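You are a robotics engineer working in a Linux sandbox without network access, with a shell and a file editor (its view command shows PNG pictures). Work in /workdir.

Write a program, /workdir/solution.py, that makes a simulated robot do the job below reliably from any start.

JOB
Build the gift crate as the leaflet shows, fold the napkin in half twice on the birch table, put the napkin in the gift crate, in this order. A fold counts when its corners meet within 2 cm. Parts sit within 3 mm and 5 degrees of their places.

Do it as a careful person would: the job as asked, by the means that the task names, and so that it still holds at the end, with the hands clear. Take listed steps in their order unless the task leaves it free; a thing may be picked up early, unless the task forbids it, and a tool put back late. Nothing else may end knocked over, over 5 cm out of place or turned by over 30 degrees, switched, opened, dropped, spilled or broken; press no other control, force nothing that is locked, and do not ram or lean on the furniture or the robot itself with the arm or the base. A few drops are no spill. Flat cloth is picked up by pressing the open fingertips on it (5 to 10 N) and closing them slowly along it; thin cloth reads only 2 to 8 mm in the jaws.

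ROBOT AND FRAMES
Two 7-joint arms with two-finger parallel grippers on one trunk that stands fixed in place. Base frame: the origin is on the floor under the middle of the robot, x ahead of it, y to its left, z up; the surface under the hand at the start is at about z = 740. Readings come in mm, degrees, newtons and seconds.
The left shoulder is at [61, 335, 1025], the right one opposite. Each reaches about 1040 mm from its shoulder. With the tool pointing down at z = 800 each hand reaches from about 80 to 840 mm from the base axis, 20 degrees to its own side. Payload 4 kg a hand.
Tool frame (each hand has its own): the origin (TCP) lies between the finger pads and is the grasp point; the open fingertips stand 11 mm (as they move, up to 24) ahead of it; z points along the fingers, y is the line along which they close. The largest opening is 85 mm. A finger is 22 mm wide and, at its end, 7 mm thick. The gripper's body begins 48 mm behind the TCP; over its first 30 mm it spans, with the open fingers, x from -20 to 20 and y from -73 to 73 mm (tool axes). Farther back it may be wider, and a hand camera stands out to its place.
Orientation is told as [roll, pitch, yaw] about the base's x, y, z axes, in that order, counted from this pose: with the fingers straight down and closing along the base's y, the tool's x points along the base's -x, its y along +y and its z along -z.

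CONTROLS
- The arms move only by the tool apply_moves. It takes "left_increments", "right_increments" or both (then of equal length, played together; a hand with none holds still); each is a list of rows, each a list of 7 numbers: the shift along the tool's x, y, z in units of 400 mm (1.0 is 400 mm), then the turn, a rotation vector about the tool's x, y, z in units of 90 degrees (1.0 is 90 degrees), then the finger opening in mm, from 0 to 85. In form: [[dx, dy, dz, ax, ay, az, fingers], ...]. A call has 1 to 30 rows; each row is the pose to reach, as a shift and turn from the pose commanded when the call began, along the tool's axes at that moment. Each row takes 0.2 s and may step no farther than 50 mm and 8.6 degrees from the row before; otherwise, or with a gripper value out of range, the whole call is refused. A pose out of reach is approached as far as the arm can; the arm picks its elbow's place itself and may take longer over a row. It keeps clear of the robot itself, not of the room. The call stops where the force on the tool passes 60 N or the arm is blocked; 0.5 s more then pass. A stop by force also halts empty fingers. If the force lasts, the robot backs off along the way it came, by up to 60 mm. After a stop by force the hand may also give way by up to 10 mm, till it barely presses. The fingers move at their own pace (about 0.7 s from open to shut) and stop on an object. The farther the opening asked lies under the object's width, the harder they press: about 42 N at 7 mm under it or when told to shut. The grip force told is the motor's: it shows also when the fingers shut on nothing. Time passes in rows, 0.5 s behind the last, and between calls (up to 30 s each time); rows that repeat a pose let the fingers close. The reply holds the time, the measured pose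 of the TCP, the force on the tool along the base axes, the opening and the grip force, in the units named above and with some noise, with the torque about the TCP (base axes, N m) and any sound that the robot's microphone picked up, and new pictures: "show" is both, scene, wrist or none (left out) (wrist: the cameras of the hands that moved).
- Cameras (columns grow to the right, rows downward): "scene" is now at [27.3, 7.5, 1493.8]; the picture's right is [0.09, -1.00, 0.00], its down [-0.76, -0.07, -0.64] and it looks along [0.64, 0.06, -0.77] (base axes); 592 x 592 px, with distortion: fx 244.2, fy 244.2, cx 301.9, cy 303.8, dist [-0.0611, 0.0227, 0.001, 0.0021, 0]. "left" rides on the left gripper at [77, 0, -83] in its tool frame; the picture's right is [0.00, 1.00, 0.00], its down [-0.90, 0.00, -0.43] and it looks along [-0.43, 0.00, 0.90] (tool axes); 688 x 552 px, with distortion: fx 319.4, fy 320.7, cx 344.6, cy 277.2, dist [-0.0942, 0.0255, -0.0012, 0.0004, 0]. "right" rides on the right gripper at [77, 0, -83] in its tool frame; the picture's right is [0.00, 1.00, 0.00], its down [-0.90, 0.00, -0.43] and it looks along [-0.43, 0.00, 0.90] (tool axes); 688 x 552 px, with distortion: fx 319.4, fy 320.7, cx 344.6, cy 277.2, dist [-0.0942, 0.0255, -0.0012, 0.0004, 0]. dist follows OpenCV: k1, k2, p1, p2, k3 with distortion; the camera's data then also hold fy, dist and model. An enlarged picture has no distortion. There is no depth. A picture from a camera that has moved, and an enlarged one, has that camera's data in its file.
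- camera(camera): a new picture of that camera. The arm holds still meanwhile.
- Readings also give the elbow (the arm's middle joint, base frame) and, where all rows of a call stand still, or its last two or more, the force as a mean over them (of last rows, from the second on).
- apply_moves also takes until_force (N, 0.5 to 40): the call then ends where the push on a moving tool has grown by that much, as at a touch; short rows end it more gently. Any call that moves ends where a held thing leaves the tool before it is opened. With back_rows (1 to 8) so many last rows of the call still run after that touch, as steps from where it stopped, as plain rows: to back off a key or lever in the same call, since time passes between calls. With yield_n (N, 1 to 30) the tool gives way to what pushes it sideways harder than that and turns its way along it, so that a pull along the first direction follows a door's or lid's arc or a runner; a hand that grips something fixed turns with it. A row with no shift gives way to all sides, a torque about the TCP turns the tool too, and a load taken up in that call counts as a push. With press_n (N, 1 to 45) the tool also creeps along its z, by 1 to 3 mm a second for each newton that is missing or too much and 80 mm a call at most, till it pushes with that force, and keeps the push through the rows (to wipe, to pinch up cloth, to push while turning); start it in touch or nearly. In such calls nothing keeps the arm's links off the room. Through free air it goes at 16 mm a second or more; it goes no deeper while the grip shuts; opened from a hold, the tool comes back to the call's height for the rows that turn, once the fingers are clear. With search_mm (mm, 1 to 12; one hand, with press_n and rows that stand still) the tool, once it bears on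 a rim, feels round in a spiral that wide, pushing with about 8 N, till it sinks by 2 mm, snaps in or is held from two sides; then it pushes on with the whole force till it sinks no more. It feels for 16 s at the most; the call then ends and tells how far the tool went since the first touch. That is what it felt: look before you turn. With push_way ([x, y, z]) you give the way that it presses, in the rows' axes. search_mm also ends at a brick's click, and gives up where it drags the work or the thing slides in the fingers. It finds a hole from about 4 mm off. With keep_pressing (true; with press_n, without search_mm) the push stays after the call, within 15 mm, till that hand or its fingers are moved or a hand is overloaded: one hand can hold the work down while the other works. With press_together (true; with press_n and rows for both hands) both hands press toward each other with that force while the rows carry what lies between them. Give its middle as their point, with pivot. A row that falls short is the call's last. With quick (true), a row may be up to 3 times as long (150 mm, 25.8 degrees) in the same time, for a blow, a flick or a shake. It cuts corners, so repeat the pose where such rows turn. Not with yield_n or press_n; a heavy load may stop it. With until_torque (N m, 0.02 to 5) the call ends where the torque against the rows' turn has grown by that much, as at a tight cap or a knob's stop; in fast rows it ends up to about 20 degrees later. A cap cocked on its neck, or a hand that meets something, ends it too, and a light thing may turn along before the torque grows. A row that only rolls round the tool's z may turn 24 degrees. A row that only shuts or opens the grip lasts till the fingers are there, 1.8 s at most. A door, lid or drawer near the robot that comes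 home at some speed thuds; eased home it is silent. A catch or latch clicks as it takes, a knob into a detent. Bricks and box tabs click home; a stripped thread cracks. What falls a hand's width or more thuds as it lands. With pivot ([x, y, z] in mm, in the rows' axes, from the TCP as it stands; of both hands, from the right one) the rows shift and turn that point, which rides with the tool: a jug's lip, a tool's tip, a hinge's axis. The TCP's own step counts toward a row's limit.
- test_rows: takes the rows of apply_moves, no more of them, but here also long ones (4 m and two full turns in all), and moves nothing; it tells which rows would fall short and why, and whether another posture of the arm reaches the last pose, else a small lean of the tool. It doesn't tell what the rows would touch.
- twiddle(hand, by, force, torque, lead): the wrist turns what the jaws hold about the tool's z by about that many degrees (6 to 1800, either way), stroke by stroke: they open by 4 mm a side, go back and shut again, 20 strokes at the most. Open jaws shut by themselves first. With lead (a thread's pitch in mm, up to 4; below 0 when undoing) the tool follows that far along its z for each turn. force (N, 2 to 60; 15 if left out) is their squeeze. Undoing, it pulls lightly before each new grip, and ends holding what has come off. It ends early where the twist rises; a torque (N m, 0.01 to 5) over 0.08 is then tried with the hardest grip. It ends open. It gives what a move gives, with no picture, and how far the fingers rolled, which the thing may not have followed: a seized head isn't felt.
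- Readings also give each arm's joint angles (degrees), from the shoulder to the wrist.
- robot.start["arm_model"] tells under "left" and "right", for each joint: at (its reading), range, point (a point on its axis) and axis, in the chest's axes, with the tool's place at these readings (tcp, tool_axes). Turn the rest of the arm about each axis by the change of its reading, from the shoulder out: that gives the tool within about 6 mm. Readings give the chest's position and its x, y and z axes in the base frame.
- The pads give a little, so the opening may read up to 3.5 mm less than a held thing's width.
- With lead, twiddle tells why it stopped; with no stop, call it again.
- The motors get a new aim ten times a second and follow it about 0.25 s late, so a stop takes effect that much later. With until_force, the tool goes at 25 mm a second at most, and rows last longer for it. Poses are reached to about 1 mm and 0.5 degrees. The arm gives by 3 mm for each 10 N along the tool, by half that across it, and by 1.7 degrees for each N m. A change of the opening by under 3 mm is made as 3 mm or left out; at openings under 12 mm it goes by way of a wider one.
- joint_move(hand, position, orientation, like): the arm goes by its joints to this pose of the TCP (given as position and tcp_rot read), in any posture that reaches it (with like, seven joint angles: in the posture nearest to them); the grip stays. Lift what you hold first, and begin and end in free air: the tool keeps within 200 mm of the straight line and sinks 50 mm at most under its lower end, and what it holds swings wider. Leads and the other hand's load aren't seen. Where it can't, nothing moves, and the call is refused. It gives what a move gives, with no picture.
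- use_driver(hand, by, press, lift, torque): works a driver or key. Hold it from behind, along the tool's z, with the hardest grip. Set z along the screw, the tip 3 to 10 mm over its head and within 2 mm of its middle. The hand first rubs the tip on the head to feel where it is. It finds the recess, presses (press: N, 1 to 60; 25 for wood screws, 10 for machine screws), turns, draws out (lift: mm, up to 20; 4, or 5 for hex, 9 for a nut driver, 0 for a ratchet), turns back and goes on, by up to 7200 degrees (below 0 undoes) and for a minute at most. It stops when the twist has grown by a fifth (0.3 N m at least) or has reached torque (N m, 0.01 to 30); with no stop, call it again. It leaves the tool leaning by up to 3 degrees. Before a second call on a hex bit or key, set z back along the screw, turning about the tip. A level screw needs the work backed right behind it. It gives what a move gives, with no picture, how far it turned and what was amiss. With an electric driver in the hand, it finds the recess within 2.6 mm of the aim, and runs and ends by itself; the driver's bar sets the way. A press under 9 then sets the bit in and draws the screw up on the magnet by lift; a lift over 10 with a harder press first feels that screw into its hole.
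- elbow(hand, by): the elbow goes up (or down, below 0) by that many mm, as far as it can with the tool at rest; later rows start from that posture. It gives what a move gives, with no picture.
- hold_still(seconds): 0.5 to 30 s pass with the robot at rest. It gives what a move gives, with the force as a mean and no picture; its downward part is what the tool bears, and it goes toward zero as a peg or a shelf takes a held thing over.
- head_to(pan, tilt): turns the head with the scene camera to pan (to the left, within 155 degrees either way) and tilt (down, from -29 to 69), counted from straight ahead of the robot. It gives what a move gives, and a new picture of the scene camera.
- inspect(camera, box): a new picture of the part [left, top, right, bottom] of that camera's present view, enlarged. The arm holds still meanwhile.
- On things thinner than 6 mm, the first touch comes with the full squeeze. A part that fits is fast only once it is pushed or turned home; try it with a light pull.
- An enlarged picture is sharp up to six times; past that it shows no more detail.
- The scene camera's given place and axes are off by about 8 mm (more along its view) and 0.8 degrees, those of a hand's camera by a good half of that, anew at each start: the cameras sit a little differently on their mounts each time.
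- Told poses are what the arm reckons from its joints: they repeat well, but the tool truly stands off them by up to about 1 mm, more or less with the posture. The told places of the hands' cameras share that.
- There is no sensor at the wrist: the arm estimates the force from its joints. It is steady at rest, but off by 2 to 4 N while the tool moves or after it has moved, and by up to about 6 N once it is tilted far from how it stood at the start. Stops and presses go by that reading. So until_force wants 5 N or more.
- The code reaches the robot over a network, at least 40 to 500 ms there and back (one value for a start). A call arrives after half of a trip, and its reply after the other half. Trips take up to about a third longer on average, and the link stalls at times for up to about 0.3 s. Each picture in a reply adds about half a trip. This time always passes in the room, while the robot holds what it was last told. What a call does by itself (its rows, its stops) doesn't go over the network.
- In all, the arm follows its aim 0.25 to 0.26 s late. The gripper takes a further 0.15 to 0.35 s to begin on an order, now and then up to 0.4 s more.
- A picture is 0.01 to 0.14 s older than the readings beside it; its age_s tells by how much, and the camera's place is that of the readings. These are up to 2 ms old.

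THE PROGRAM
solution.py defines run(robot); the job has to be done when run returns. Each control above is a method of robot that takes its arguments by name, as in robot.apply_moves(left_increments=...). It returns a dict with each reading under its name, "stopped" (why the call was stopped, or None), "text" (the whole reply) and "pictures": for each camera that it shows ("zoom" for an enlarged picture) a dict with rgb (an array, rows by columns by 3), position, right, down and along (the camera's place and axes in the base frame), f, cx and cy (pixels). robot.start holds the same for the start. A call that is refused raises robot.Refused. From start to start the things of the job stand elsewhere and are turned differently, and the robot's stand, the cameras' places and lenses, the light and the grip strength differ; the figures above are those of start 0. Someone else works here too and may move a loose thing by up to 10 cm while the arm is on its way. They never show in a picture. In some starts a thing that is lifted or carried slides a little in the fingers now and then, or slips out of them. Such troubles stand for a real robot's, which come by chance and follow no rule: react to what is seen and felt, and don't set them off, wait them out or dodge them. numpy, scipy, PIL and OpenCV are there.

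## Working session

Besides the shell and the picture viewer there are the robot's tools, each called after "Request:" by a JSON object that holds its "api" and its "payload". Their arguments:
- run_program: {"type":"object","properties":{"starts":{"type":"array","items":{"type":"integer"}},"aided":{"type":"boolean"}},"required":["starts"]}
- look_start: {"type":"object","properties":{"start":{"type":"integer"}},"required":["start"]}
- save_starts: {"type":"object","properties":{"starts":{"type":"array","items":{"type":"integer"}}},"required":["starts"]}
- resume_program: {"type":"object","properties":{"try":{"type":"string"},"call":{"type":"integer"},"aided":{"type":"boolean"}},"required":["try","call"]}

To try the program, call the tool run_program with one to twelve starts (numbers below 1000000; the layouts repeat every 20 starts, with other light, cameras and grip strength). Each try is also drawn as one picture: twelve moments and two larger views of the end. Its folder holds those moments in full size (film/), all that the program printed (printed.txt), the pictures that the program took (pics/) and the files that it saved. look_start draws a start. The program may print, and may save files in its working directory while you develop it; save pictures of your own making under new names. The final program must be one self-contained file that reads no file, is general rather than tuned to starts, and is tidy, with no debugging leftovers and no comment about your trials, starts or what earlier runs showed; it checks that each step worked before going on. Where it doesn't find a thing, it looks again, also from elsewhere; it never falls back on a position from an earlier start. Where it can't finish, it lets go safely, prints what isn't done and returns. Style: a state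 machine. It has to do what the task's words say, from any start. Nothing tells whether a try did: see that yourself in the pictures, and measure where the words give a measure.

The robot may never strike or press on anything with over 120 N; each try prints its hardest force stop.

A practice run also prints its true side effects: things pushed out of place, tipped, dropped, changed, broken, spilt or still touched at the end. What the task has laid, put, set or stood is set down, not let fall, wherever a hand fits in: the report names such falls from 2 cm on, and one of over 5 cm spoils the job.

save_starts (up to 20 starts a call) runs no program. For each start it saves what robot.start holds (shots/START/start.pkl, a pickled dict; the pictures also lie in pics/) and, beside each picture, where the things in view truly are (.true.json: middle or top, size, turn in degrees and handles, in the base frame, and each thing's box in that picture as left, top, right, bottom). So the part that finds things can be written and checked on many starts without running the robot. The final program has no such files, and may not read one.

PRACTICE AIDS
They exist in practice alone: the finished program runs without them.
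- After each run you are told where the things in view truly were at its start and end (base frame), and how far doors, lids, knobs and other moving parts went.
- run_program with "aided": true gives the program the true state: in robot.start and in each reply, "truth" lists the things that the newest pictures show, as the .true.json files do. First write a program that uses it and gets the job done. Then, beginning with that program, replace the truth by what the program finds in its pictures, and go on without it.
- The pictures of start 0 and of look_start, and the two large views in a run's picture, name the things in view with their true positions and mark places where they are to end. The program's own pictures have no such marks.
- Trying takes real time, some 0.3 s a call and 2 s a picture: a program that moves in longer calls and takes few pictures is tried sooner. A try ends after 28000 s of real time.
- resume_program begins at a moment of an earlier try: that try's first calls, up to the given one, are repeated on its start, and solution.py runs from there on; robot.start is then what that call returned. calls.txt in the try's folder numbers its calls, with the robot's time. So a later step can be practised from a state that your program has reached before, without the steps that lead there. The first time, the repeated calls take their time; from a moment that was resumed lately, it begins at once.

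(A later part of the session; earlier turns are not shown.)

View /workdir/v/sc0.png

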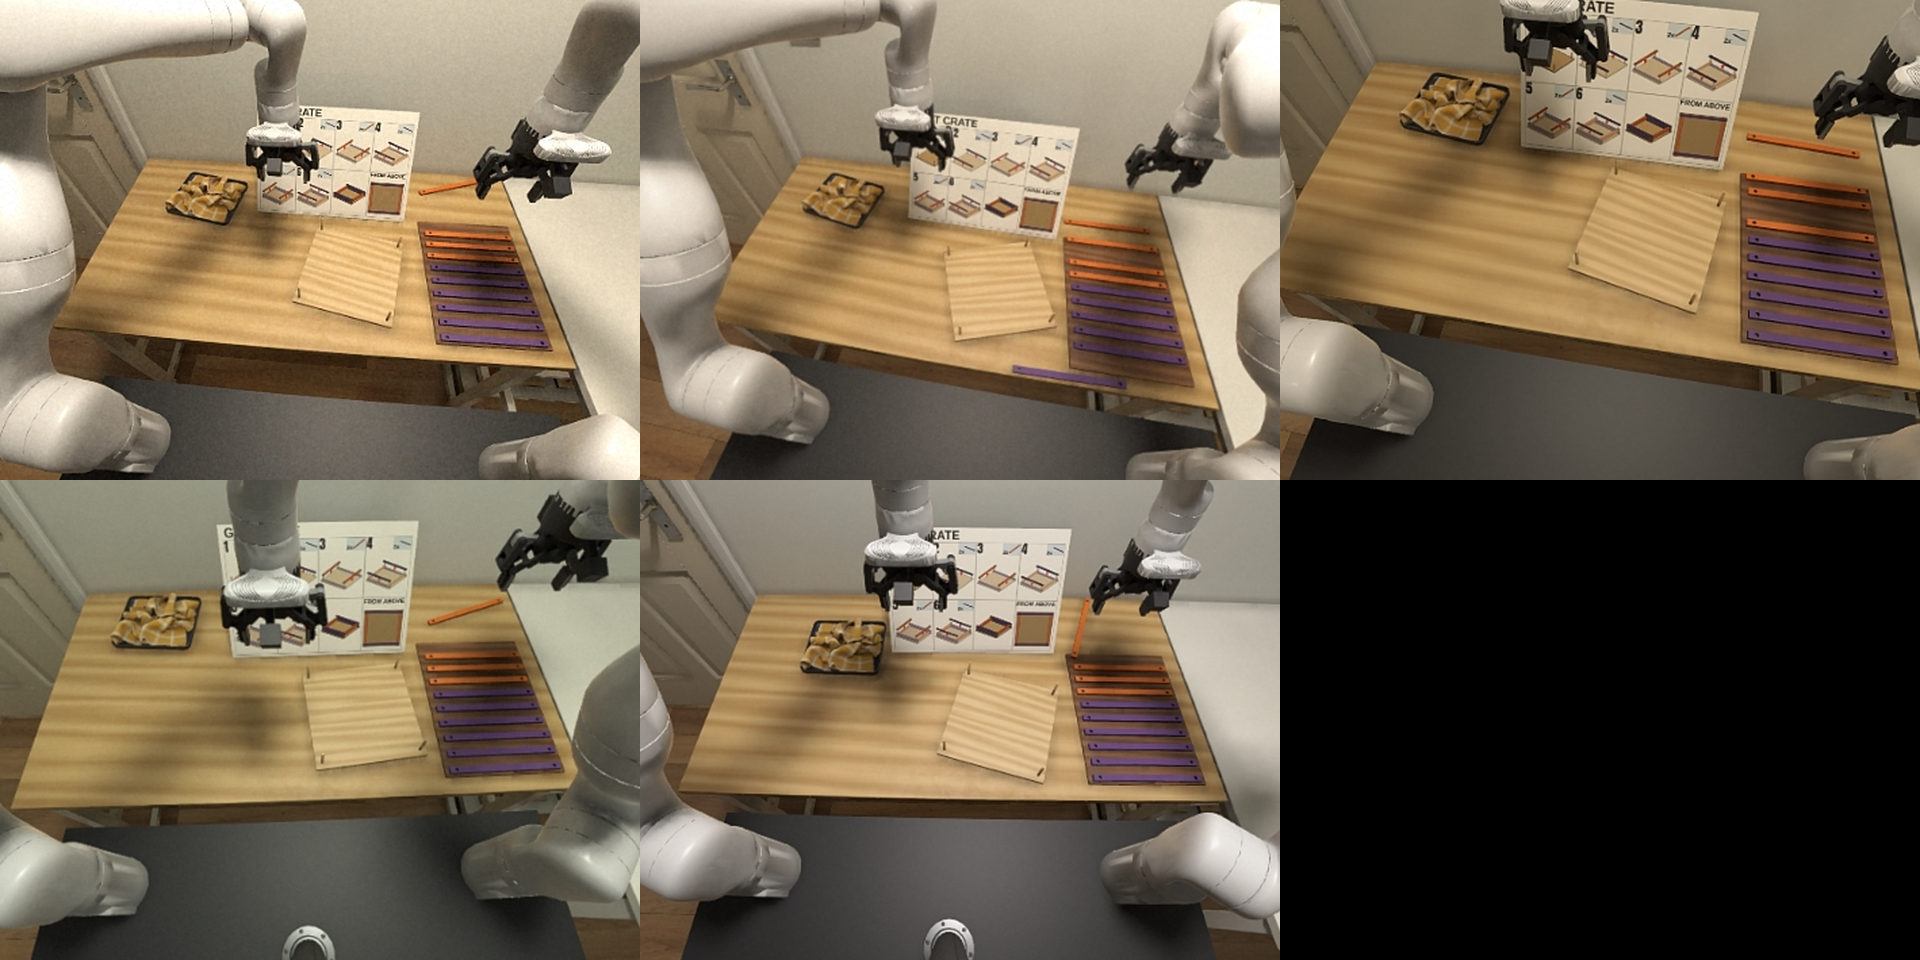

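View /workdir/v/sc1.png

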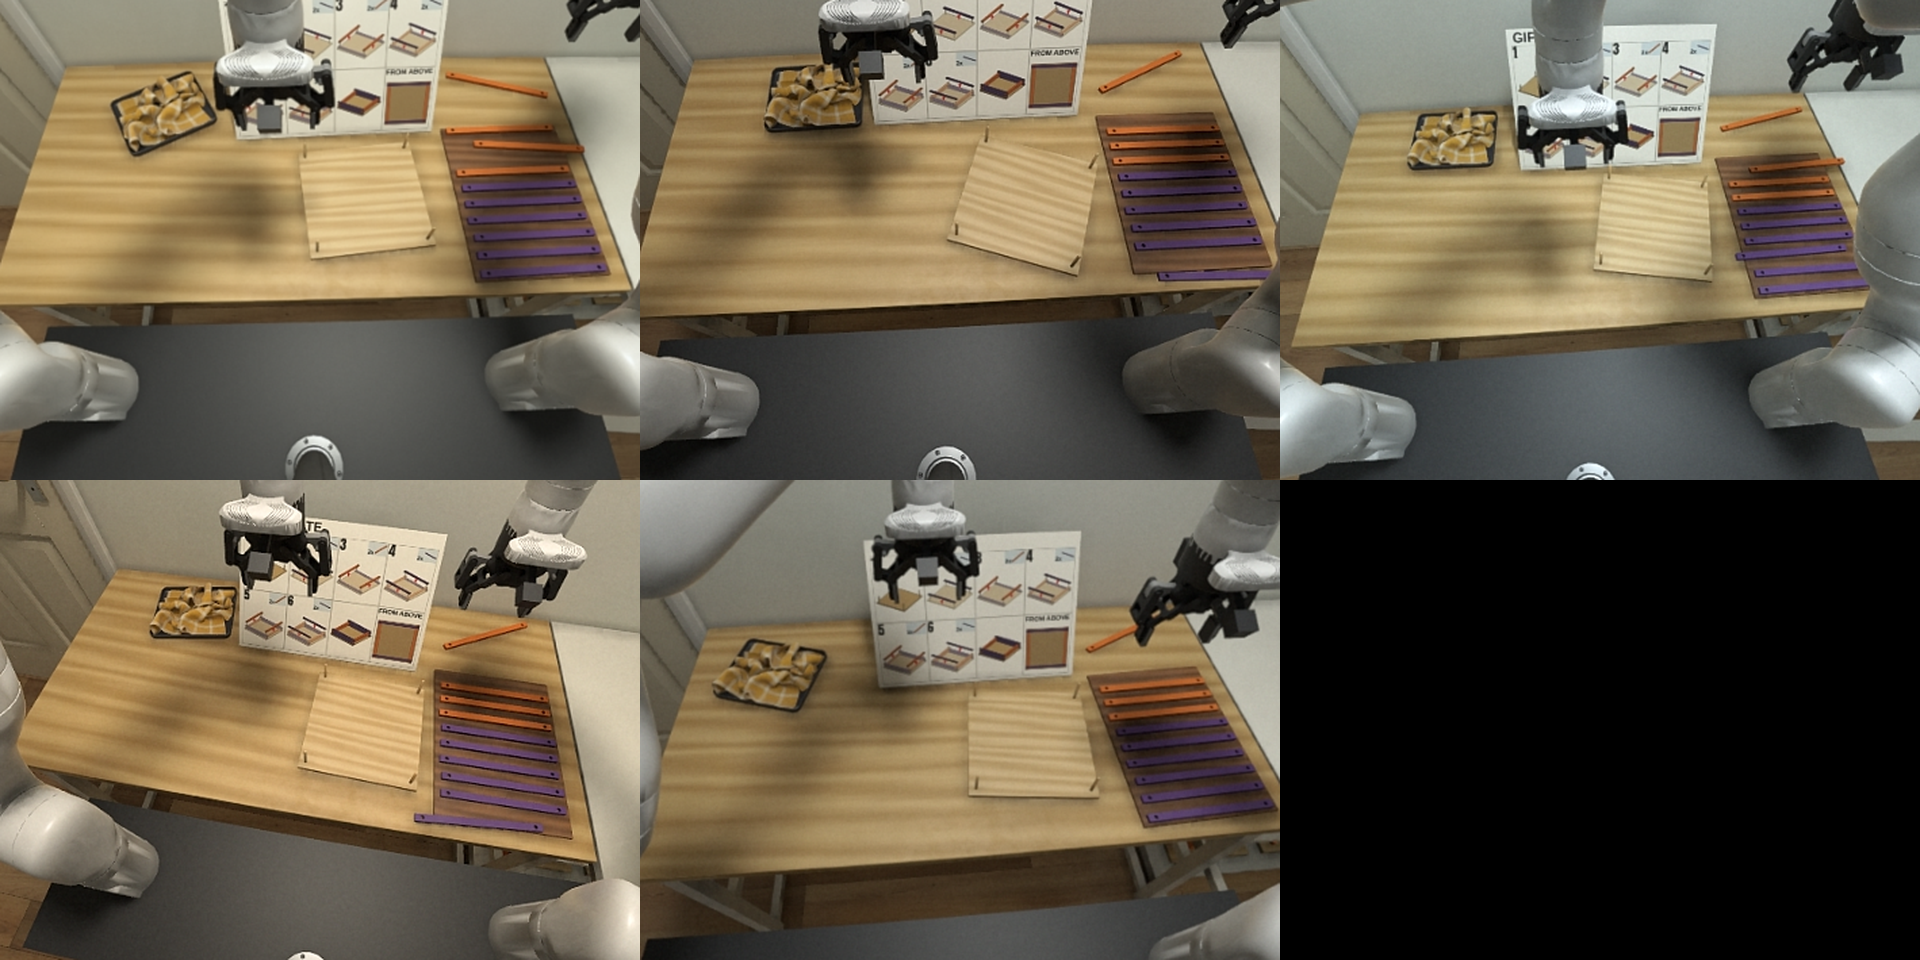

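View /workdir/v/sc2.png

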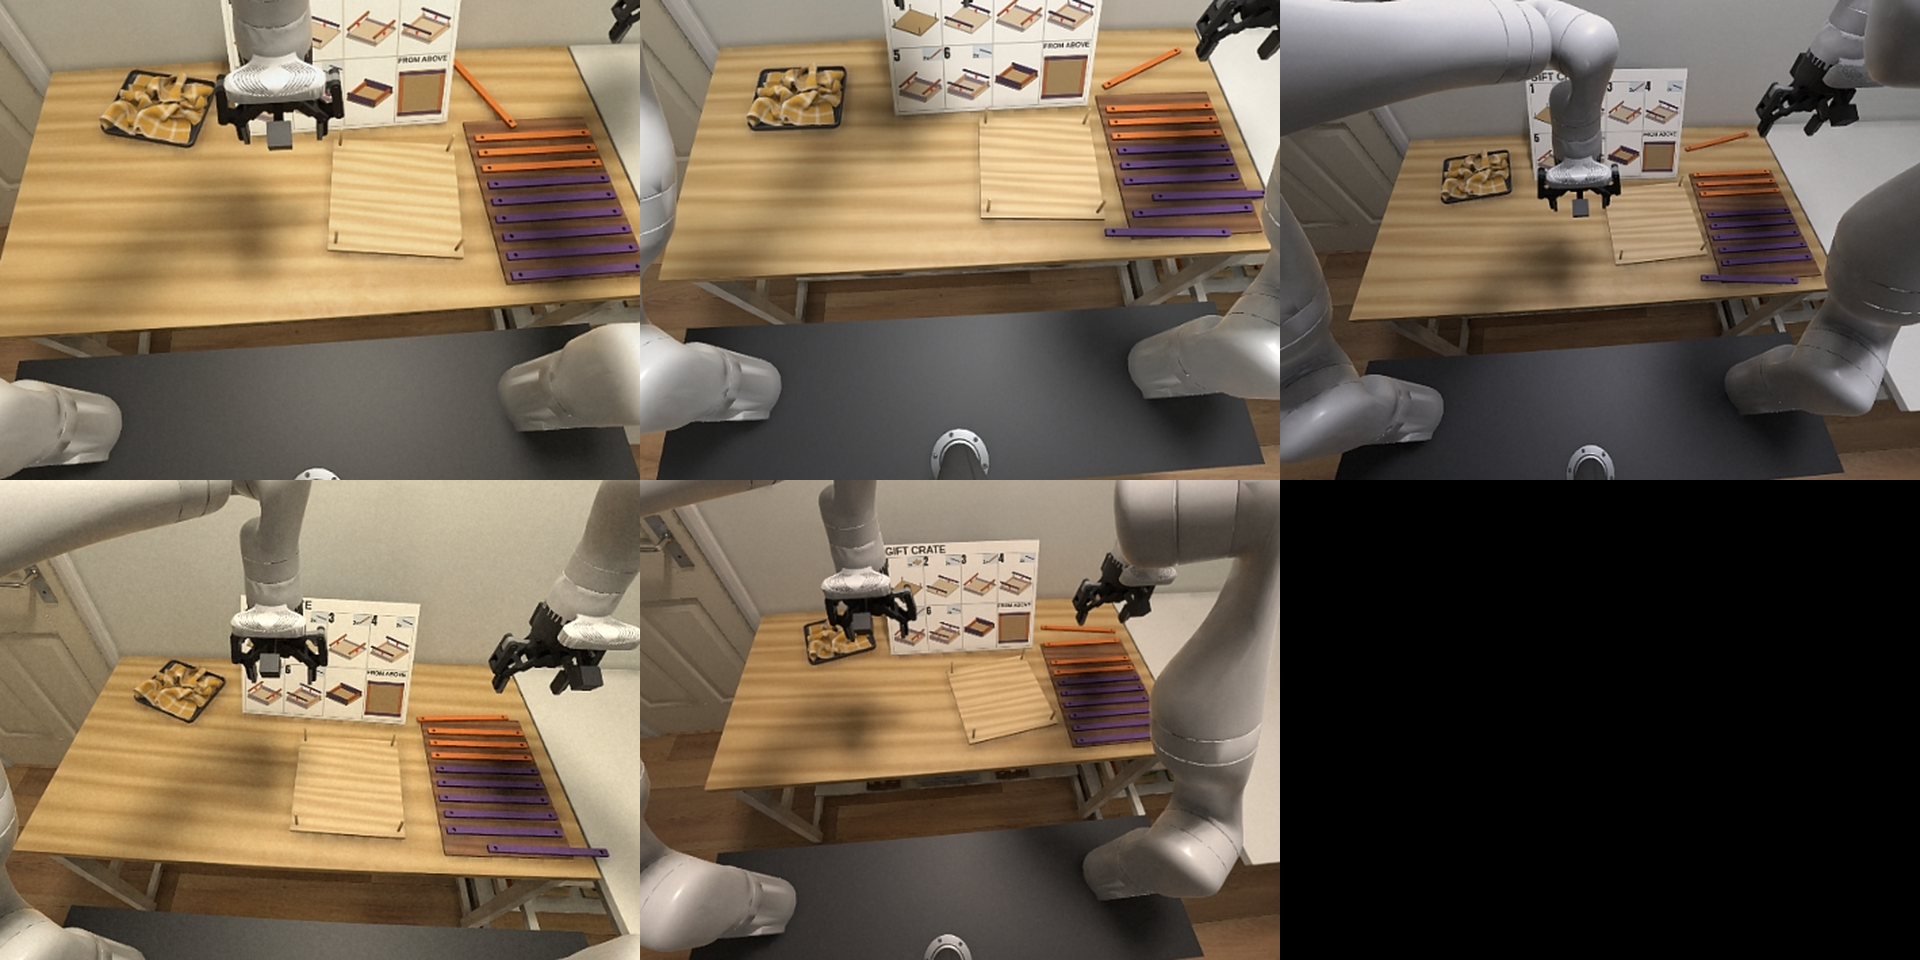

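View /workdir/v/sc3.png

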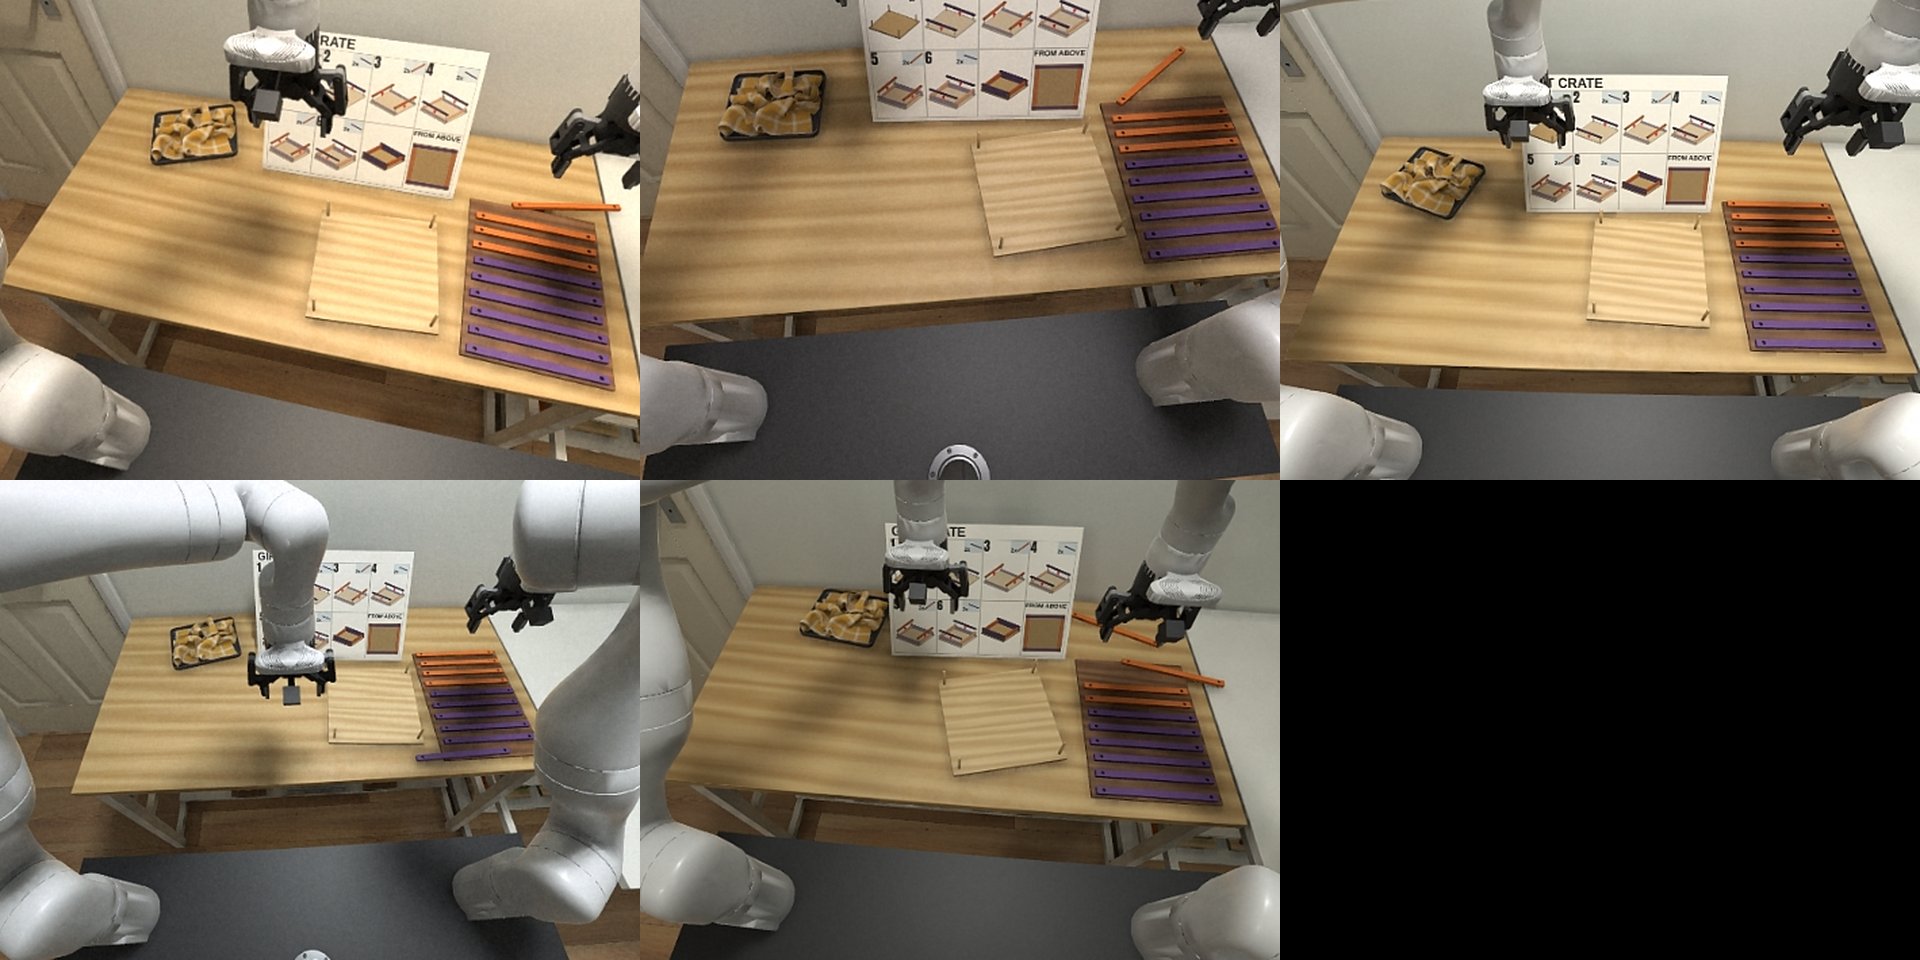

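```bash
cd /workdir; python3 -c "
import json,pickle
for s in range(20):
    st=pickle.load(open(f'shots/{s}/start.pkl','rb'))
    print('==',s,st['left_position'],st['right_position'],st['chest position'],st['head pan, tilt'])
    T=json.load(open(f'shots/{s}/pics/000_scene.true.json'))['things']
    sl=[]
    for t in T:
        if 'slat' in t['name'] and 'board' not in t['name']:
            sl.append((t['name'].split()[0],)+tuple(int(x) for x in t['centre'])+(int(t['yaw']),)); sz=t['size']
        elif t['name']=='napkin': print('  napkin',[int(x) for x in t['centre']],t['top_z'],t['lies_open'])
        else: print('  ',t['name'],[int(x) for x in t.get('centre',t.get('top'))],[int(x) for x in t['size']],t['yaw'],end=';')
    print(); print('  ',sz,' '.join(','.join(map(str,x)) for x in sl))
"
```

```text
== 0 [531.8, 111.4, 990.4] [450.9, -303.3, 1058.6] [-0.0, -0.1, 1024.7] [5.1, 50.0]
   gift crate [453, -53, 770] [236, 236, 60] -102.0;  napkin [671, 378, 759] 795.0 0.3
   birch table [548, 50, 740] [1170, 580] -90.0;   gift crate [453, -53, 751] [192, 192] -102.0;   crate leaflet [725, 7, 873] [420, 193, 265] -91.0;   slat board [458, -370, 744] [256, 344, 8] -90.0;
   [235.0, 14.0, 9.0] purple,298,-368,752,-90 purple,334,-370,752,-90 orange,511,-368,752,-90 orange,547,-370,752,-90 purple,369,-372,752,-90 purple,405,-368,752,-90 orange,582,-372,752,-90 orange,780,-375,744,-71 purple,440,-370,752,-90 purple,476,-372,752,-90
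== 1 [514.4, 174.9, 1025.9] [565.5, -322.7, 990.2] [-0.1, -0.0, 1024.7] [8.7, 51.1]
   gift crate [400, -20, 770] [236, 236, 60] -73.0;  napkin [614, 462, 759] 795.0 0.3
   birch table [498, 100, 740] [1170, 580] -90.0;   gift crate [400, -20, 751] [192, 192] -73.0;   crate leaflet [669, 36, 873] [420, 193, 265] -91.0;   slat board [408, -320, 744] [256, 344, 8] -90.0;
   [235.0, 14.0, 9.0] purple,218,-189,744,-89 purple,284,-320,752,-90 orange,461,-318,752,-90 orange,497,-320,752,-90 purple,319,-322,752,-90 purple,355,-318,752,-90 orange,636,-317,744,-90 orange,568,-318,752,-90 purple,390,-320,752,-90 purple,426,-322,752,-90
== 2 [521.9, 151.5, 1020.2] [469.1, -274.8, 1017.0] [-0.1, 0.1, 1024.7] [9.5, 60.0]
   gift crate [412, -24, 770] [236, 236, 60] -102.0;  napkin [661, 436, 759] 795.0 0.3
   birch table [498, 100, 740] [1170, 580] -90.0;   gift crate [412, -24, 751] [192, 192] -102.0;   crate leaflet [676, 55, 873] [420, 193, 265] -90.0;   slat board [408, -320, 744] [256, 344, 8] -90.0;
   [235.0, 14.0, 9.0] purple,248,-318,752,-90 purple,284,-320,752,-90 orange,461,-318,752,-90 orange,673,-325,744,87 purple,319,-322,752,-90 purple,355,-318,752,-90 orange,532,-322,752,-90 orange,568,-318,752,-90 purple,390,-320,752,-90 purple,426,-322,752,-90
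== 3 [374.7, 31.2, 1041.8] [455.0, -381.3, 1064.8] [-0.1, 0.1, 1024.7] [-1.7, 59.6]
   gift crate [391, -134, 770] [236, 236, 60] -84.0;  napkin [671, 365, 759] 795.0 0.3
   birch table [498, 0, 740] [1170, 580] -90.0;   gift crate [391, -134, 751] [192, 192] -84.0;   slat board [408, -420, 744] [256, 344, 8] -90.0;   crate leaflet [649, -48, 873] [420, 193, 265] -90.0;
   [235.0, 14.0, 9.0] purple,248,-418,752,-90 purple,284,-420,752,-90 orange,461,-418,752,-90 orange,497,-420,752,-90 purple,319,-422,752,-90 purple,355,-418,752,-90 orange,532,-422,752,-90 orange,685,-449,744,-71 purple,390,-420,752,-90 purple,426,-422,752,-90
== 4 [454.8, 68.7, 1044.5] [512.8, -324.3, 985.2] [0.0, -0.1, 1024.9] [0.7, 58.7]
   gift crate [381, -111, 770] [236, 236, 60] -106.0;  napkin [589, 286, 759] 795.0 0.3
   birch table [498, 0, 740] [1170, 580] -90.0;   gift crate [381, -111, 751] [192, 192] -106.0;   slat board [408, -420, 744] [256, 344, 8] -90.0;   crate leaflet [676, -49, 873] [420, 193, 265] -89.0;
   [235.0, 14.0, 9.0] purple,248,-418,752,-90 purple,284,-420,752,-90 orange,461,-418,752,-90 orange,497,-420,752,-90 purple,319,-422,752,-90 purple,355,-418,752,-90 orange,532,-422,752,-90 orange,673,-349,749,-20 purple,390,-420,752,-90 purple,426,-422,752,-90
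== 5 [374.0, 37.4, 1025.2] [509.4, -441.9, 1049.8] [0.1, 0.2, 1024.8] [-1.1, 64.3]
   gift crate [404, -109, 770] [236, 236, 60] -85.0;  napkin [629, 319, 759] 795.0 0.3
   birch table [498, 0, 740] [1170, 580] -90.0;   gift crate [404, -109, 751] [192, 192] -85.0;   slat board [400, -423, 744] [256, 344, 8] -89.0;   crate leaflet [654, -57, 873] [420, 193, 265] -88.0;
   [235.0, 14.0, 9.0] purple,240,-425,752,-89 purple,276,-426,752,-89 orange,453,-419,752,-89 orange,514,-470,752,-94 purple,312,-427,752,-89 purple,347,-422,752,-89 orange,696,-446,744,-106 orange,560,-417,752,-89 purple,382,-423,752,-89 purple,418,-424,752,-89
== 6 [456.0, 59.2, 1015.4] [439.2, -433.1, 1082.7] [0.1, 0.1, 1024.8] [-3.6, 63.3]
   gift crate [388, -170, 770] [236, 236, 60] -110.0;  napkin [656, 244, 759] 795.0 0.3
   birch table [498, -50, 740] [1170, 580] -90.0;   gift crate [388, -170, 751] [192, 192] -110.0;   crate leaflet [677, -93, 873] [420, 193, 265] -89.0;   slat board [408, -470, 744] [256, 344, 8] -90.0;
   [235.0, 14.0, 9.0] purple,224,-502,744,88 purple,284,-470,752,-90 orange,461,-468,752,-90 orange,497,-470,752,-90 purple,319,-472,752,-90 purple,355,-468,752,-90 orange,532,-472,752,-90 orange,700,-472,744,117 purple,390,-470,752,-90 purple,426,-472,752,-90
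== 7 [376.2, -6.3, 1035.3] [477.5, -407.7, 1061.1] [-0.0, -0.1, 1024.9] [-4.1, 59.4]
   gift crate [413, -169, 770] [236, 236, 60] -100.0;  napkin [675, 279, 759] 795.0 0.3
   birch table [498, -50, 740] [1170, 580] -90.0;   gift crate [413, -169, 751] [192, 192] -100.0;   slat board [408, -470, 744] [256, 344, 8] -90.0;   crate leaflet [667, -96, 873] [420, 193, 265] -91.0;
   [235.0, 14.0, 9.0] purple,248,-468,752,-90 purple,284,-470,752,-90 orange,461,-468,752,-90 orange,497,-470,752,-90 purple,324,-441,752,91 purple,355,-468,752,-90 orange,698,-494,744,104 orange,541,-529,752,93 purple,390,-470,752,-90 purple,426,-472,752,-90
== 8 [442.7, 121.7, 1079.8] [501.3, -210.5, 1035.9] [0.0, 0.1, 1024.6] [9.0, 58.6]
   gift crate [404, -46, 770] [236, 236, 60] -92.0;  napkin [657, 411, 759] 795.0 0.3
   birch table [498, 100, 740] [1170, 580] -90.0;   gift crate [404, -46, 751] [192, 192] -92.0;   slat board [408, -320, 744] [256, 344, 8] -90.0;   crate leaflet [666, 60, 873] [420, 193, 265] -91.0;
   [235.0, 14.0, 9.0] purple,237,-272,752,94 purple,284,-320,752,-90 orange,461,-318,752,-90 orange,497,-320,752,-90 purple,319,-322,752,-90 purple,355,-318,752,-90 orange,532,-322,752,-90 orange,707,-320,744,-62 purple,390,-320,752,-90 purple,426,-322,752,-90
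== 9 [543.0, 2.8, 1060.8] [430.9, -331.2, 1061.3] [-0.2, 0.1, 1024.8] [-3.7, 52.9]
   gift crate [464, -178, 770] [236, 236, 60] -96.0;  napkin [674, 353, 759] 795.0 0.3
   birch table [548, -50, 740] [1170, 580] -90.0;   gift crate [464, -178, 751] [192, 192] -96.0;   crate leaflet [718, -94, 873] [420, 193, 265] -90.0;   slat board [451, -471, 744] [256, 344, 8] -88.0;
   [235.0, 14.0, 9.0] purple,292,-474,752,-88 purple,327,-475,752,-88 orange,505,-467,752,-88 orange,540,-468,752,-88 purple,363,-476,752,-88 purple,398,-470,752,-88 orange,576,-469,752,-88 orange,743,-466,744,-65 purple,434,-471,752,-88 purple,469,-472,752,-88
== 10 [375.9, 14.0, 1012.2] [543.5, -549.6, 995.3] [0.0, 0.1, 1024.8] [-3.6, 62.3]
   gift crate [420, -177, 770] [236, 236, 60] -98.0;  napkin [659, 277, 759] 795.0 0.3
   birch table [498, -50, 740] [1170, 580] -90.0;   gift crate [420, -177, 751] [192, 192] -98.0;   slat board [408, -470, 744] [256, 344, 8] -90.0;   crate leaflet [675, -98, 873] [420, 193, 265] -89.0;
   [235.0, 14.0, 9.0] purple,248,-468,752,-90 purple,284,-470,752,-90 orange,461,-468,752,-90 orange,497,-470,752,-90 purple,319,-472,752,-90 purple,355,-468,752,-90 orange,532,-472,752,-90 orange,664,-395,749,-158 purple,390,-470,752,-90 purple,426,-472,752,-90
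== 11 [543.2, 5.4, 1070.0] [450.4, -418.7, 1042.4] [0.1, 0.0, 1024.9] [-2.9, 63.6]
   gift crate [453, -188, 770] [236, 236, 60] -94.0;  napkin [658, 317, 759] 795.0 0.3
   birch table [548, -50, 740] [1170, 580] -90.0;   gift crate [453, -188, 751] [192, 192] -94.0;   slat board [458, -470, 744] [256, 344, 8] -90.0;   crate leaflet [698, -108, 873] [420, 193, 265] -89.0;
   [235.0, 14.0, 9.0] purple,293,-409,752,-93 purple,334,-470,752,-90 orange,511,-468,752,-90 orange,547,-470,752,-90 purple,365,-517,752,89 purple,405,-468,752,-90 orange,582,-472,752,-90 orange,708,-471,744,117 purple,440,-470,752,-90 purple,476,-472,752,-90
== 12 [375.2, -8.6, 979.9] [446.6, -398.4, 1082.0] [0.0, -0.0, 1024.8] [-3.8, 56.5]
   gift crate [473, -202, 770] [236, 236, 60] -87.0;  napkin [661, 291, 759] 795.0 0.3
   birch table [548, -50, 740] [1170, 580] -90.0;   gift crate [473, -202, 751] [192, 192] -87.0;   slat board [458, -470, 744] [256, 344, 8] -90.0;   crate leaflet [723, -96, 873] [420, 193, 265] -92.0;
   [235.0, 14.0, 9.0] purple,287,-407,752,-96 purple,334,-470,752,-90 orange,762,-470,744,105 orange,547,-470,752,-90 purple,369,-472,752,-90 purple,405,-468,752,-90 orange,582,-472,752,-90 orange,618,-468,752,-90 purple,440,-470,752,-90 purple,476,-472,752,-90
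== 13 [453.5, 74.9, 1066.1] [441.4, -316.7, 1072.7] [-0.1, -0.0, 1025.0] [2.2, 47.7]
   gift crate [437, -53, 770] [236, 236, 60] -92.0;  napkin [700, 406, 759] 795.0 0.3
   birch table [548, 50, 740] [1170, 580] -90.0;   gift crate [437, -53, 751] [192, 192] -92.0;   slat board [458, -370, 744] [256, 344, 8] -90.0;   crate leaflet [714, 4, 873] [420, 193, 265] -93.0;
   [235.0, 14.0, 9.0] purple,298,-445,752,-91 purple,334,-370,752,-90 orange,511,-368,752,-90 orange,547,-370,752,-90 purple,369,-372,752,-90 purple,405,-368,752,-90 orange,582,-372,752,-90 orange,626,-350,752,93 purple,440,-370,752,-90 purple,476,-372,752,-90
== 14 [451.9, 83.8, 1057.3] [504.5, -372.8, 1012.2] [-0.0, 0.0, 1024.7] [-5.4, 55.5]
   gift crate [502, -185, 770] [236, 236, 60] -80.0;  napkin [757, 267, 759] 795.0 0.3
   birch table [598, -50, 740] [1170, 580] -90.0;   gift crate [502, -185, 751] [192, 192] -80.0;   slat board [508, -470, 744] [256, 344, 8] -90.0;   crate leaflet [766, -105, 873] [420, 193, 265] -91.0;
   [235.0, 14.0, 9.0] purple,348,-468,752,-90 purple,384,-470,752,-90 orange,561,-468,752,-90 orange,597,-470,752,-90 purple,419,-472,752,-90 purple,455,-468,752,-90 orange,733,-479,744,-98 orange,668,-468,752,-90 purple,490,-470,752,-90 purple,526,-472,752,-90
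== 15 [440.8, 128.4, 1084.4] [465.4, -281.3, 1050.3] [-0.1, -0.0, 1025.0] [10.8, 54.4]
   gift crate [433, -24, 770] [236, 236, 60] -86.0;  napkin [700, 444, 759] 795.0 0.3
   birch table [548, 100, 740] [1170, 580] -90.0;   gift crate [433, -24, 751] [192, 192] -86.0;   slat board [461, -322, 744] [256, 344, 8] -93.0;   crate leaflet [726, 45, 873] [420, 193, 265] -90.0;
   [235.0, 14.0, 9.0] purple,302,-312,752,-93 purple,337,-316,752,-93 orange,515,-322,752,-93 orange,550,-326,752,-93 purple,373,-320,752,-93 purple,408,-317,752,-93 orange,585,-330,752,-93 orange,655,-403,749,-78 purple,444,-321,752,-93 purple,479,-325,752,-93
== 16 [540.8, 58.1, 1068.3] [513.2, -467.6, 989.3] [0.0, 0.0, 1024.8] [-4.9, 63.8]
   gift crate [396, -196, 770] [236, 236, 60] -86.0;  napkin [638, 325, 759] 795.0 0.3
   birch table [498, -50, 740] [1170, 580] -90.0;   gift crate [396, -196, 751] [192, 192] -86.0;   slat board [408, -470, 744] [256, 344, 8] -90.0;   crate leaflet [657, -97, 873] [420, 193, 265] -94.0;
   [235.0, 14.0, 9.0] purple,248,-468,752,-90 purple,284,-470,752,-90 orange,461,-468,752,-90 orange,497,-470,752,-90 purple,319,-472,752,-90 purple,355,-468,752,-90 orange,532,-472,752,-90 orange,643,-469,749,128 purple,390,-470,752,-90 purple,426,-472,752,-90
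== 17 [530.7, 116.1, 986.6] [437.8, -322.0, 1078.5] [-0.1, 0.1, 1024.7] [1.4, 54.9]
   gift crate [406, -103, 770] [236, 236, 60] -93.0;  napkin [630, 402, 759] 795.0 0.3
   birch table [498, 0, 740] [1170, 580] -90.0;   gift crate [406, -103, 751] [192, 192] -93.0;   crate leaflet [646, -44, 873] [420, 193, 265] -89.0;   slat board [412, -414, 744] [256, 344, 8] -90.0;
   [235.0, 14.0, 9.0] purple,252,-412,752,-90 purple,287,-414,752,-90 orange,465,-413,752,-90 orange,500,-415,752,-90 purple,323,-416,752,-90 purple,358,-412,752,-90 orange,536,-417,752,-90 orange,571,-413,752,-90 purple,394,-414,752,-90 purple,429,-417,752,-90
== 18 [376.9, 10.2, 1007.2] [488.7, -393.0, 1039.4] [0.1, 0.1, 1024.8] [-3.5, 55.2]
   gift crate [508, -194, 770] [236, 236, 60] -94.0;  napkin [756, 280, 759] 795.0 0.3
   birch table [598, -50, 740] [1170, 580] -90.0;   gift crate [508, -194, 751] [192, 192] -94.0;   slat board [508, -470, 744] [256, 344, 8] -90.0;   crate leaflet [766, -102, 873] [420, 193, 265] -94.0;
   [235.0, 14.0, 9.0] purple,347,-391,752,92 purple,384,-470,752,-90 orange,561,-468,752,-90 orange,597,-470,752,-90 purple,419,-472,752,-90 purple,455,-468,752,-90 orange,632,-472,752,-90 orange,668,-468,752,-90 purple,490,-470,752,-90 purple,526,-472,752,-90
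== 19 [534.9, 93.6, 986.1] [476.5, -260.8, 999.6] [-0.1, -0.0, 1024.8] [4.7, 55.8]
   gift crate [451, -59, 770] [236, 236, 60] -77.0;  napkin [723, 342, 759] 795.0 0.3
   birch table [548, 50, 740] [1170, 580] -90.0;   gift crate [451, -59, 751] [192, 192] -77.0;   crate leaflet [713, -3, 873] [420, 193, 265] -87.0;   slat board [458, -370, 744] [256, 344, 8] -90.0;
   [235.0, 14.0, 9.0] purple,298,-368,752,-90 purple,334,-370,752,-90 orange,511,-368,752,-90 orange,547,-370,752,-90 purple,369,-372,752,-90 purple,405,-368,752,-90 orange,739,-352,744,67 orange,602,-467,752,78 purple,440,-370,752,-90 purple,476,-372,752,-90
```

```bash
mkdir -p /workdir/dev; cd /workdir; cat > dev/base.py <<'EOF'
import numpy as np, cv2, json, pickle
from scipy.spatial.transform import Rotation as Rot
R0=np.diag([-1.,1.,-1.])
def rot(roll=0,pitch=0,yaw=0):
    return Rot.from_euler('xyz',[roll,pitch,yaw],degrees=True).as_matrix()@R0
class Arm:
    def __init__(s,robot,side):
        s.robot=robot; s.side=side; s.sync(robot.start); s.grip=min(85.,robot.start[side+'_grip_width'])
    def sync(s,r):
        s.p=np.array(r[s.side+'_position'],float); s.R=rot(*r[s.side+'_tcp_rot']); s.last=r
    def rows(s,p,R,grip,step=40,turn=8,n=None):
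        d=s.R.T@(p-s.p); w=Rot.from_matrix(s.R.T@R).as_rotvec(degrees=True)
        n=n or max(1,int(np.ceil(np.linalg.norm(d)/step)),int(np.ceil(np.linalg.norm(w)/turn)))
        return [list(d*k/n/400)+list(w*k/n/90)+[grip] for k in range(1,n+1)]
    def go(s,p=None,R=None,grip=None,step=40,turn=8,hold=0,**kw):
        p=s.p if p is None else np.array(p,float); R=s.R if R is None else R
        if grip is not None: s.grip=grip
        while True:
            rows=s.rows(p,R,s.grip,step,turn)
            part=len(rows)+hold>30
            rows=rows[:25] if part else rows+[rows[-1]]*hold
            r=s.robot.apply_moves(**{s.side+'_increments':rows},**kw)
            s.last=r
            if r['stopped']:
                s.sync(r); return r
            s.p=s.p+s.R@np.array(rows[-1][:3])*400; s.R=s.R@Rot.from_rotvec(np.array(rows[-1][3:6])*90,degrees=True).as_matrix()
            if not part: return r
EOF
cat > dev/e1.py <<'EOF'
def run(robot):
    T={t['name']:t for t in robot.start['truth'] if 'centre' in t}
    print(robot.start['truth'])
    L=Arm(robot,'left'); R=Arm(robot,'right')
    n=np.array(T['napkin']['centre']); c=np.array(T['gift crate']['centre'])
    r=L.go([n[0]-30,n[1],960]); print(r['text']); print(r.keys())
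    robot.camera(camera='left')
    r=robot.head_to(pan=0,tilt=42)
    r=robot.inspect(camera='scene',box=[220,250,380,380]); print(r['text']); print({k:v for k,v in r['pictures']['zoom'].items() if k!='rgb'})
    r=R.go([c[0]-20,c[1],950],rot(0,-45,0)); print(r['text'])
    robot.camera(camera='right')
    R.go([c[0],c[1],950],rot(0,25,0)); robot.camera(camera='right')
    r=R.go([c[0]+90,c[1]-130,860],rot(0,0,0)); robot.camera(camera='right')
    r=R.go([300,-370,900],rot(0,0,90)); print(r['text']); robot.camera(camera='right')
    r=R.go([300,-370,800],rot(0,0,90)); print(r['text']); robot.camera(camera='right')
    r=robot.inspect(camera='right',box=[270,0,420,120]); print(r['text']); print({k:v for k,v in r['pictures']['zoom'].items() if k!='rgb'})
    R.go([300,-370,950],rot(0,0,90))
EOF
cat dev/base.py dev/e1.py > solution.py
```

```text
(no output)
```

Request:
{"api": "run_program", "payload": {"starts": [0], "aided": true}}

```text
start 0: the program ran to its end; ended at 17 s after 16 calls; force stops 0; side effects: none; picture: runs/002_start0/film.png
truly, at the start (base frame, mm): gift crate middle [453.0, -53.0, 770.0], turned -102.0 degrees; purple slat middle [298.0, -368.0, 752.0], turned -90.0 degrees; purple slat middle [334.0, -370.0, 752.0], turned -90.0 degrees; orange slat middle [511.0, -368.0, 752.0], turned -90.0 degrees; orange slat middle [547.0, -370.0, 752.0], turned -90.0 degrees; purple slat middle [369.0, -372.0, 752.0], turned -90.0 degrees; purple slat middle [405.0, -368.0, 752.0], turned -90.0 degrees; orange slat middle [582.0, -372.0, 752.0], turned -90.0 degrees; orange slat middle [780.0, -375.0, 744.0], turned -71.0 degrees; purple slat middle [440.0, -370.0, 752.0], turned -90.0 degrees; purple slat middle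 [476.0, -372.0, 752.0], turned -90.0 degrees; napkin middle [671.0, 378.0, 759.0], its own corners [[612.0, 483.0, 745.0], [576.0, 305.0, 756.0], [726.0, 270.0, 745.0], [768.0, 447.0, 745.0]], 30% lying open; birch table top [548.0, 50.0, 740.0], turned -90.0 degrees; gift crate top [453.0, -53.0, 751.0], turned -102.0 degrees; crate leaflet middle [725.0, 7.0, 873.0], turned -91.0 degrees; slat board middle [458.0, -370.0, 744.0], turned -90.0 degrees
truly, at the end (base frame, mm): gift crate middle [453.0, -53.0, 770.0], turned -102.0 degrees; purple slat middle [298.0, -368.0, 752.0], turned -90.0 degrees; purple slat middle [334.0, -370.0, 752.0], turned -90.0 degrees; orange slat middle [511.0, -368.0, 752.0], turned -90.0 degrees; orange slat middle [547.0, -370.0, 752.0], turned -90.0 degrees; purple slat middle [369.0, -372.0, 752.0], turned -90.0 degrees; purple slat middle [405.0, -368.0, 752.0], turned -90.0 degrees; orange slat middle [582.0, -372.0, 752.0], turned -90.0 degrees; orange slat middle [780.0, -375.0, 744.0], turned -71.0 degrees; purple slat middle [440.0, -370.0, 752.0], turned -90.0 degrees; purple slat middle [476.0, -372.0, 752.0], turned -90.0 degrees; napkin middle [671.0, 378.0, 759.0], its own corners [[612.0, 483.0, 745.0], [576.0, 305.0, 756.0], [726.0, 270.0, 745.0], [768.0, 447.0, 745.0]], 30% lying open; birch table top [548.0, 50.0, 740.0], turned -90.0 degrees; gift crate top [453.0, -53.0, 751.0], turned -102.0 degrees; napkin tray middle [672.0, 377.0, 748.0], turned -101.0 degrees; slat board middle [458.0, -370.0, 744.0], turned -90.0 degrees
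0.1]
left_moment: [-0.04, -0.06, 0.06]
left_grip_width: 85.1
left_finger_force: 0.1
left_joint angles: [-19.4, 45.0, -32.5, 61.4, 22.7, 79.3, 170.7]
left_elbow: [335.8, 433.8, 1325.0]
right_position: [432.8, -53.5, 949.8]
right_tcp_rot: [-0.2, -44.7, -0.1]
right_ft_force: [-1.5, -2.9, -1.0]
right_moment: [0.24, -0.32, 0.12]
right_grip_width: 85.1
right_finger_force: 0.0
right_joint angles: [29.1, 24.2, -40.9, 124.3, 83.5, 55.4, 50.9]
right_elbow: [211.0, -254.0, 1410.0]
right joints allow a turn about the tool's z of: [220.0, -120.0]
chest position: [-0.0, -0.1, 1024.7]
chest axes: [[1.0, 0.0, 0.0], [0.0, 1.0, 0.0], [0.0, 0.0, 1.0]]
head pan, tilt: [0.0, 42.1]
time_s: 13.8
left_position: [640.6, 377.8, 959.6]
left_tcp_rot: [0.0, 0.0, 0.0]
left_ft_force: [0.0, 0.4, 1.5]
left_moment: [0.12, 0.18, -0.08]
left_grip_width: 85.1
left_finger_force: 0.0
left_joint angles: [-19.4, 45.0, -32.5, 61.4, 22.7, 79.3, 170.7]
left_elbow: [335.8, 433.8, 1325.0]
right_position: [300.2, -370.4, 900.2]
right_tcp_rot: [-0.4, -0.5, 89.7]
right_ft_force: [-0.1, -1.8, 0.2]
right_moment: [0.28, 0.08, 0.06]
right_grip_width: 85.1
right_finger_force: 0.0
right_joint angles: [-48.7, 84.2, -132.3, 132.7, 54.8, 114.5, 175.5]
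right_elbow: [323.9, -655.1, 1072.0]
right joints allow a turn about the tool's z of: [360.0, 0.0]
chest position: [0.1, -0.1, 1024.7]
chest axes: [[1.0, 0.0, 0.0], [0.0, 1.0, 0.0], [0.0, 0.0, 1.0]]
head pan, tilt: [0.0, 42.1]
time_s: 15.0
left_position: [640.5, 377.8, 959.8]
left_tcp_rot: [0.0, 0.0, 0.0]
left_ft_force: [-0.2, 0.6, 1.5]
left_moment: [0.1, 0.17, -0.08]
left_grip_width: 85.1
left_finger_force: 0.0
left_joint angles: [-19.4, 44.9, -32.5, 61.4, 22.7, 79.3, 170.7]
left_elbow: [335.8, 433.8, 1325.0]
right_position: [299.3, -369.7, 799.9]
right_tcp_rot: [0.2, -0.2, 90.1]
right_ft_force: [-0.8, -1.0, 0.2]
right_moment: [0.04, -0.01, 0.2]
right_grip_width: 85.1
right_finger_force: 0.0
right_joint angles: [-48.7, 97.5, -119.5, 141.0, 70.8, 113.9, 175.6]
right_elbow: [324.1, -654.0, 975.9]
right joints allow a turn about the tool's z of: [360.0, 0.0]
chest position: [-0.0, -0.1, 1024.7]
chest axes: [[1.0, 0.0, 0.0], [0.0, 1.0, 0.0], [0.0, 0.0, 1.0]]
head pan, tilt: [0.0, 42.1]
4.08 times; it has an f, cx and cy of its own
{'position': array([ 299.2, -447.6,  882.8]), 'right': array([-1.    ,  0.001 ,  0.0015]), 'down': array([0.0016, 0.9012, 0.4336]), 'along': array([-8.000e-04,  4.336e-01, -9.012e-01]), 'f': 1302.6, 'cx': 342.8, 'cy': 1199.4, 'age_s': 0.027}
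```

```bash
cd /workdir; ls -R runs/002_start0 | head -70; cat runs/002_start0/calls.txt | cut -c1-200; grep -n "dict_keys" runs/002_start0/printed.txt; head -c 3500 runs/002_start0/printed.txt | tail -c 800
```

```text
runs/002_start0:
calls.txt
film
film.png
pics
printed.txt
solution.py

runs/002_start0/film:
00_0s.png
01_0s.png
02_3s.png
03_3s.png
04_3s.png
05_9s.png
06_9s.png
07_15s.png
08_15s.png
09_15s.png
10_17s.png
11_17s.png

runs/002_start0/pics:
000_left.json
000_left.png
000_right.json
000_right.png
000_scene.json
000_scene.png
002_left.json
002_left.png
003_scene.json
003_scene.png
004_zoom.json
004_zoom.png
006_right.json
006_right.png
009_right.json
009_right.png
011_right.json
011_right.png
013_right.json
013_right.png
016_right.json
016_right.png
017_zoom.json
017_zoom.png
1 2.2 s apply_moves
2 2.2 s camera
3 3.4 s head_to
4 3.5 s inspect
5 6.1 s apply_moves
6 6.2 s camera
7 8.9 s apply_moves
8 8.9 s camera
9 10.7 s apply_moves
10 10.7 s camera
11 13.8 s apply_moves
12 13.8 s camera
13 15.0 s apply_moves
14 15.1 s camera
15 15.2 s inspect
16 16.6 s apply_moves
23:dict_keys(['stopped', 'text', 'time_s', 'left_position', 'left_tcp_rot', 'left_ft_force', 'left_moment', 'left_grip_width', 'left_finger_force', 'left_joint angles', 'left_elbow', 'right_position', 'right_tcp_rot', 'right_ft_force', 'right_moment', 'right_grip_width', 'right_finger_force', 'right_joint angles', 'right_elbow', "left joints allow a turn about the tool's z of", 'chest position', 'chest axes', 'head pan, tilt', 'truth', 'pictures'])
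right_ft_force: [-0.4, -1.0, 0.8]
right_moment: [0.13, -0.1, 0.02]
right_grip_width: 85.1
right_finger_force: 0.0
right_joint angles: [-46.8, 35.5, -87.1, 89.5, 35.5, 88.7, 139.5]
right_elbow: [215.1, -512.1, 1370.9]
left joints allow a turn about the tool's z of: [10.0, -360.0]
chest position: [-0.0, -0.1, 1024.7]
chest axes: [[1.0, 0.0, 0.0], [0.0, 1.0, 0.0], [0.0, 0.0, 1.0]]
head pan, tilt: [5.1, 50.0]
dict_keys(['stopped', 'text', 'time_s', 'left_position', 'left_tcp_rot', 'left_ft_force', 'left_moment', 'left_grip_width', 'left_finger_force', 'left_joint angles', 'left_elbow', 'right_position', 'right_tcp_rot', 'right_ft_force', 'right_moment', 'right_grip_width', 'right_finger_force', 'right_joint angles', 'right_elbow', "left joints allow a turn about the tool's z of", 'chest positi
```

```bash
cd /workdir; cat > dev/m.py <<'EOF'
import sys
from PIL import Image, ImageDraw
def mosaic(out,files,cols=3,w=688):
    ims=[Image.open(f).convert('RGB') for f in files]
    ims=[i.resize((w,int(i.size[1]*w/i.size[0])),Image.LANCZOS) for i in ims]
    h=max(i.size[1] for i in ims); rows=(len(ims)+cols-1)//cols
    W=Image.new('RGB',(min(cols,len(ims))*w,rows*h))
    for k,(i,f) in enumerate(zip(ims,files)):
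        d=ImageDraw.Draw(i); t=f.split('/'); t=(t[1] if len(t)>2 else '')+' '+t[-1]
        d.rectangle([0,0,6*len(t)+4,12],fill=0); d.text((2,0),t,fill=(255,255,0)); W.paste(i,((k%cols)*w,(k//cols)*h))
    W.save(out)
if __name__=='__main__':
    mosaic(sys.argv[1],sys.argv[4:],int(sys.argv[2]),int(sys.argv[3]))
EOF
P=runs/002_start0/pics; python3 dev/m.py v/a.png 3 660 $P/002_left.png $P/004_zoom.png $P/006_right.png $P/009_right.png $P/011_right.png $P/013_right.png $P/016_right.png $P/017_zoom.png
```

```text
(no output)
```

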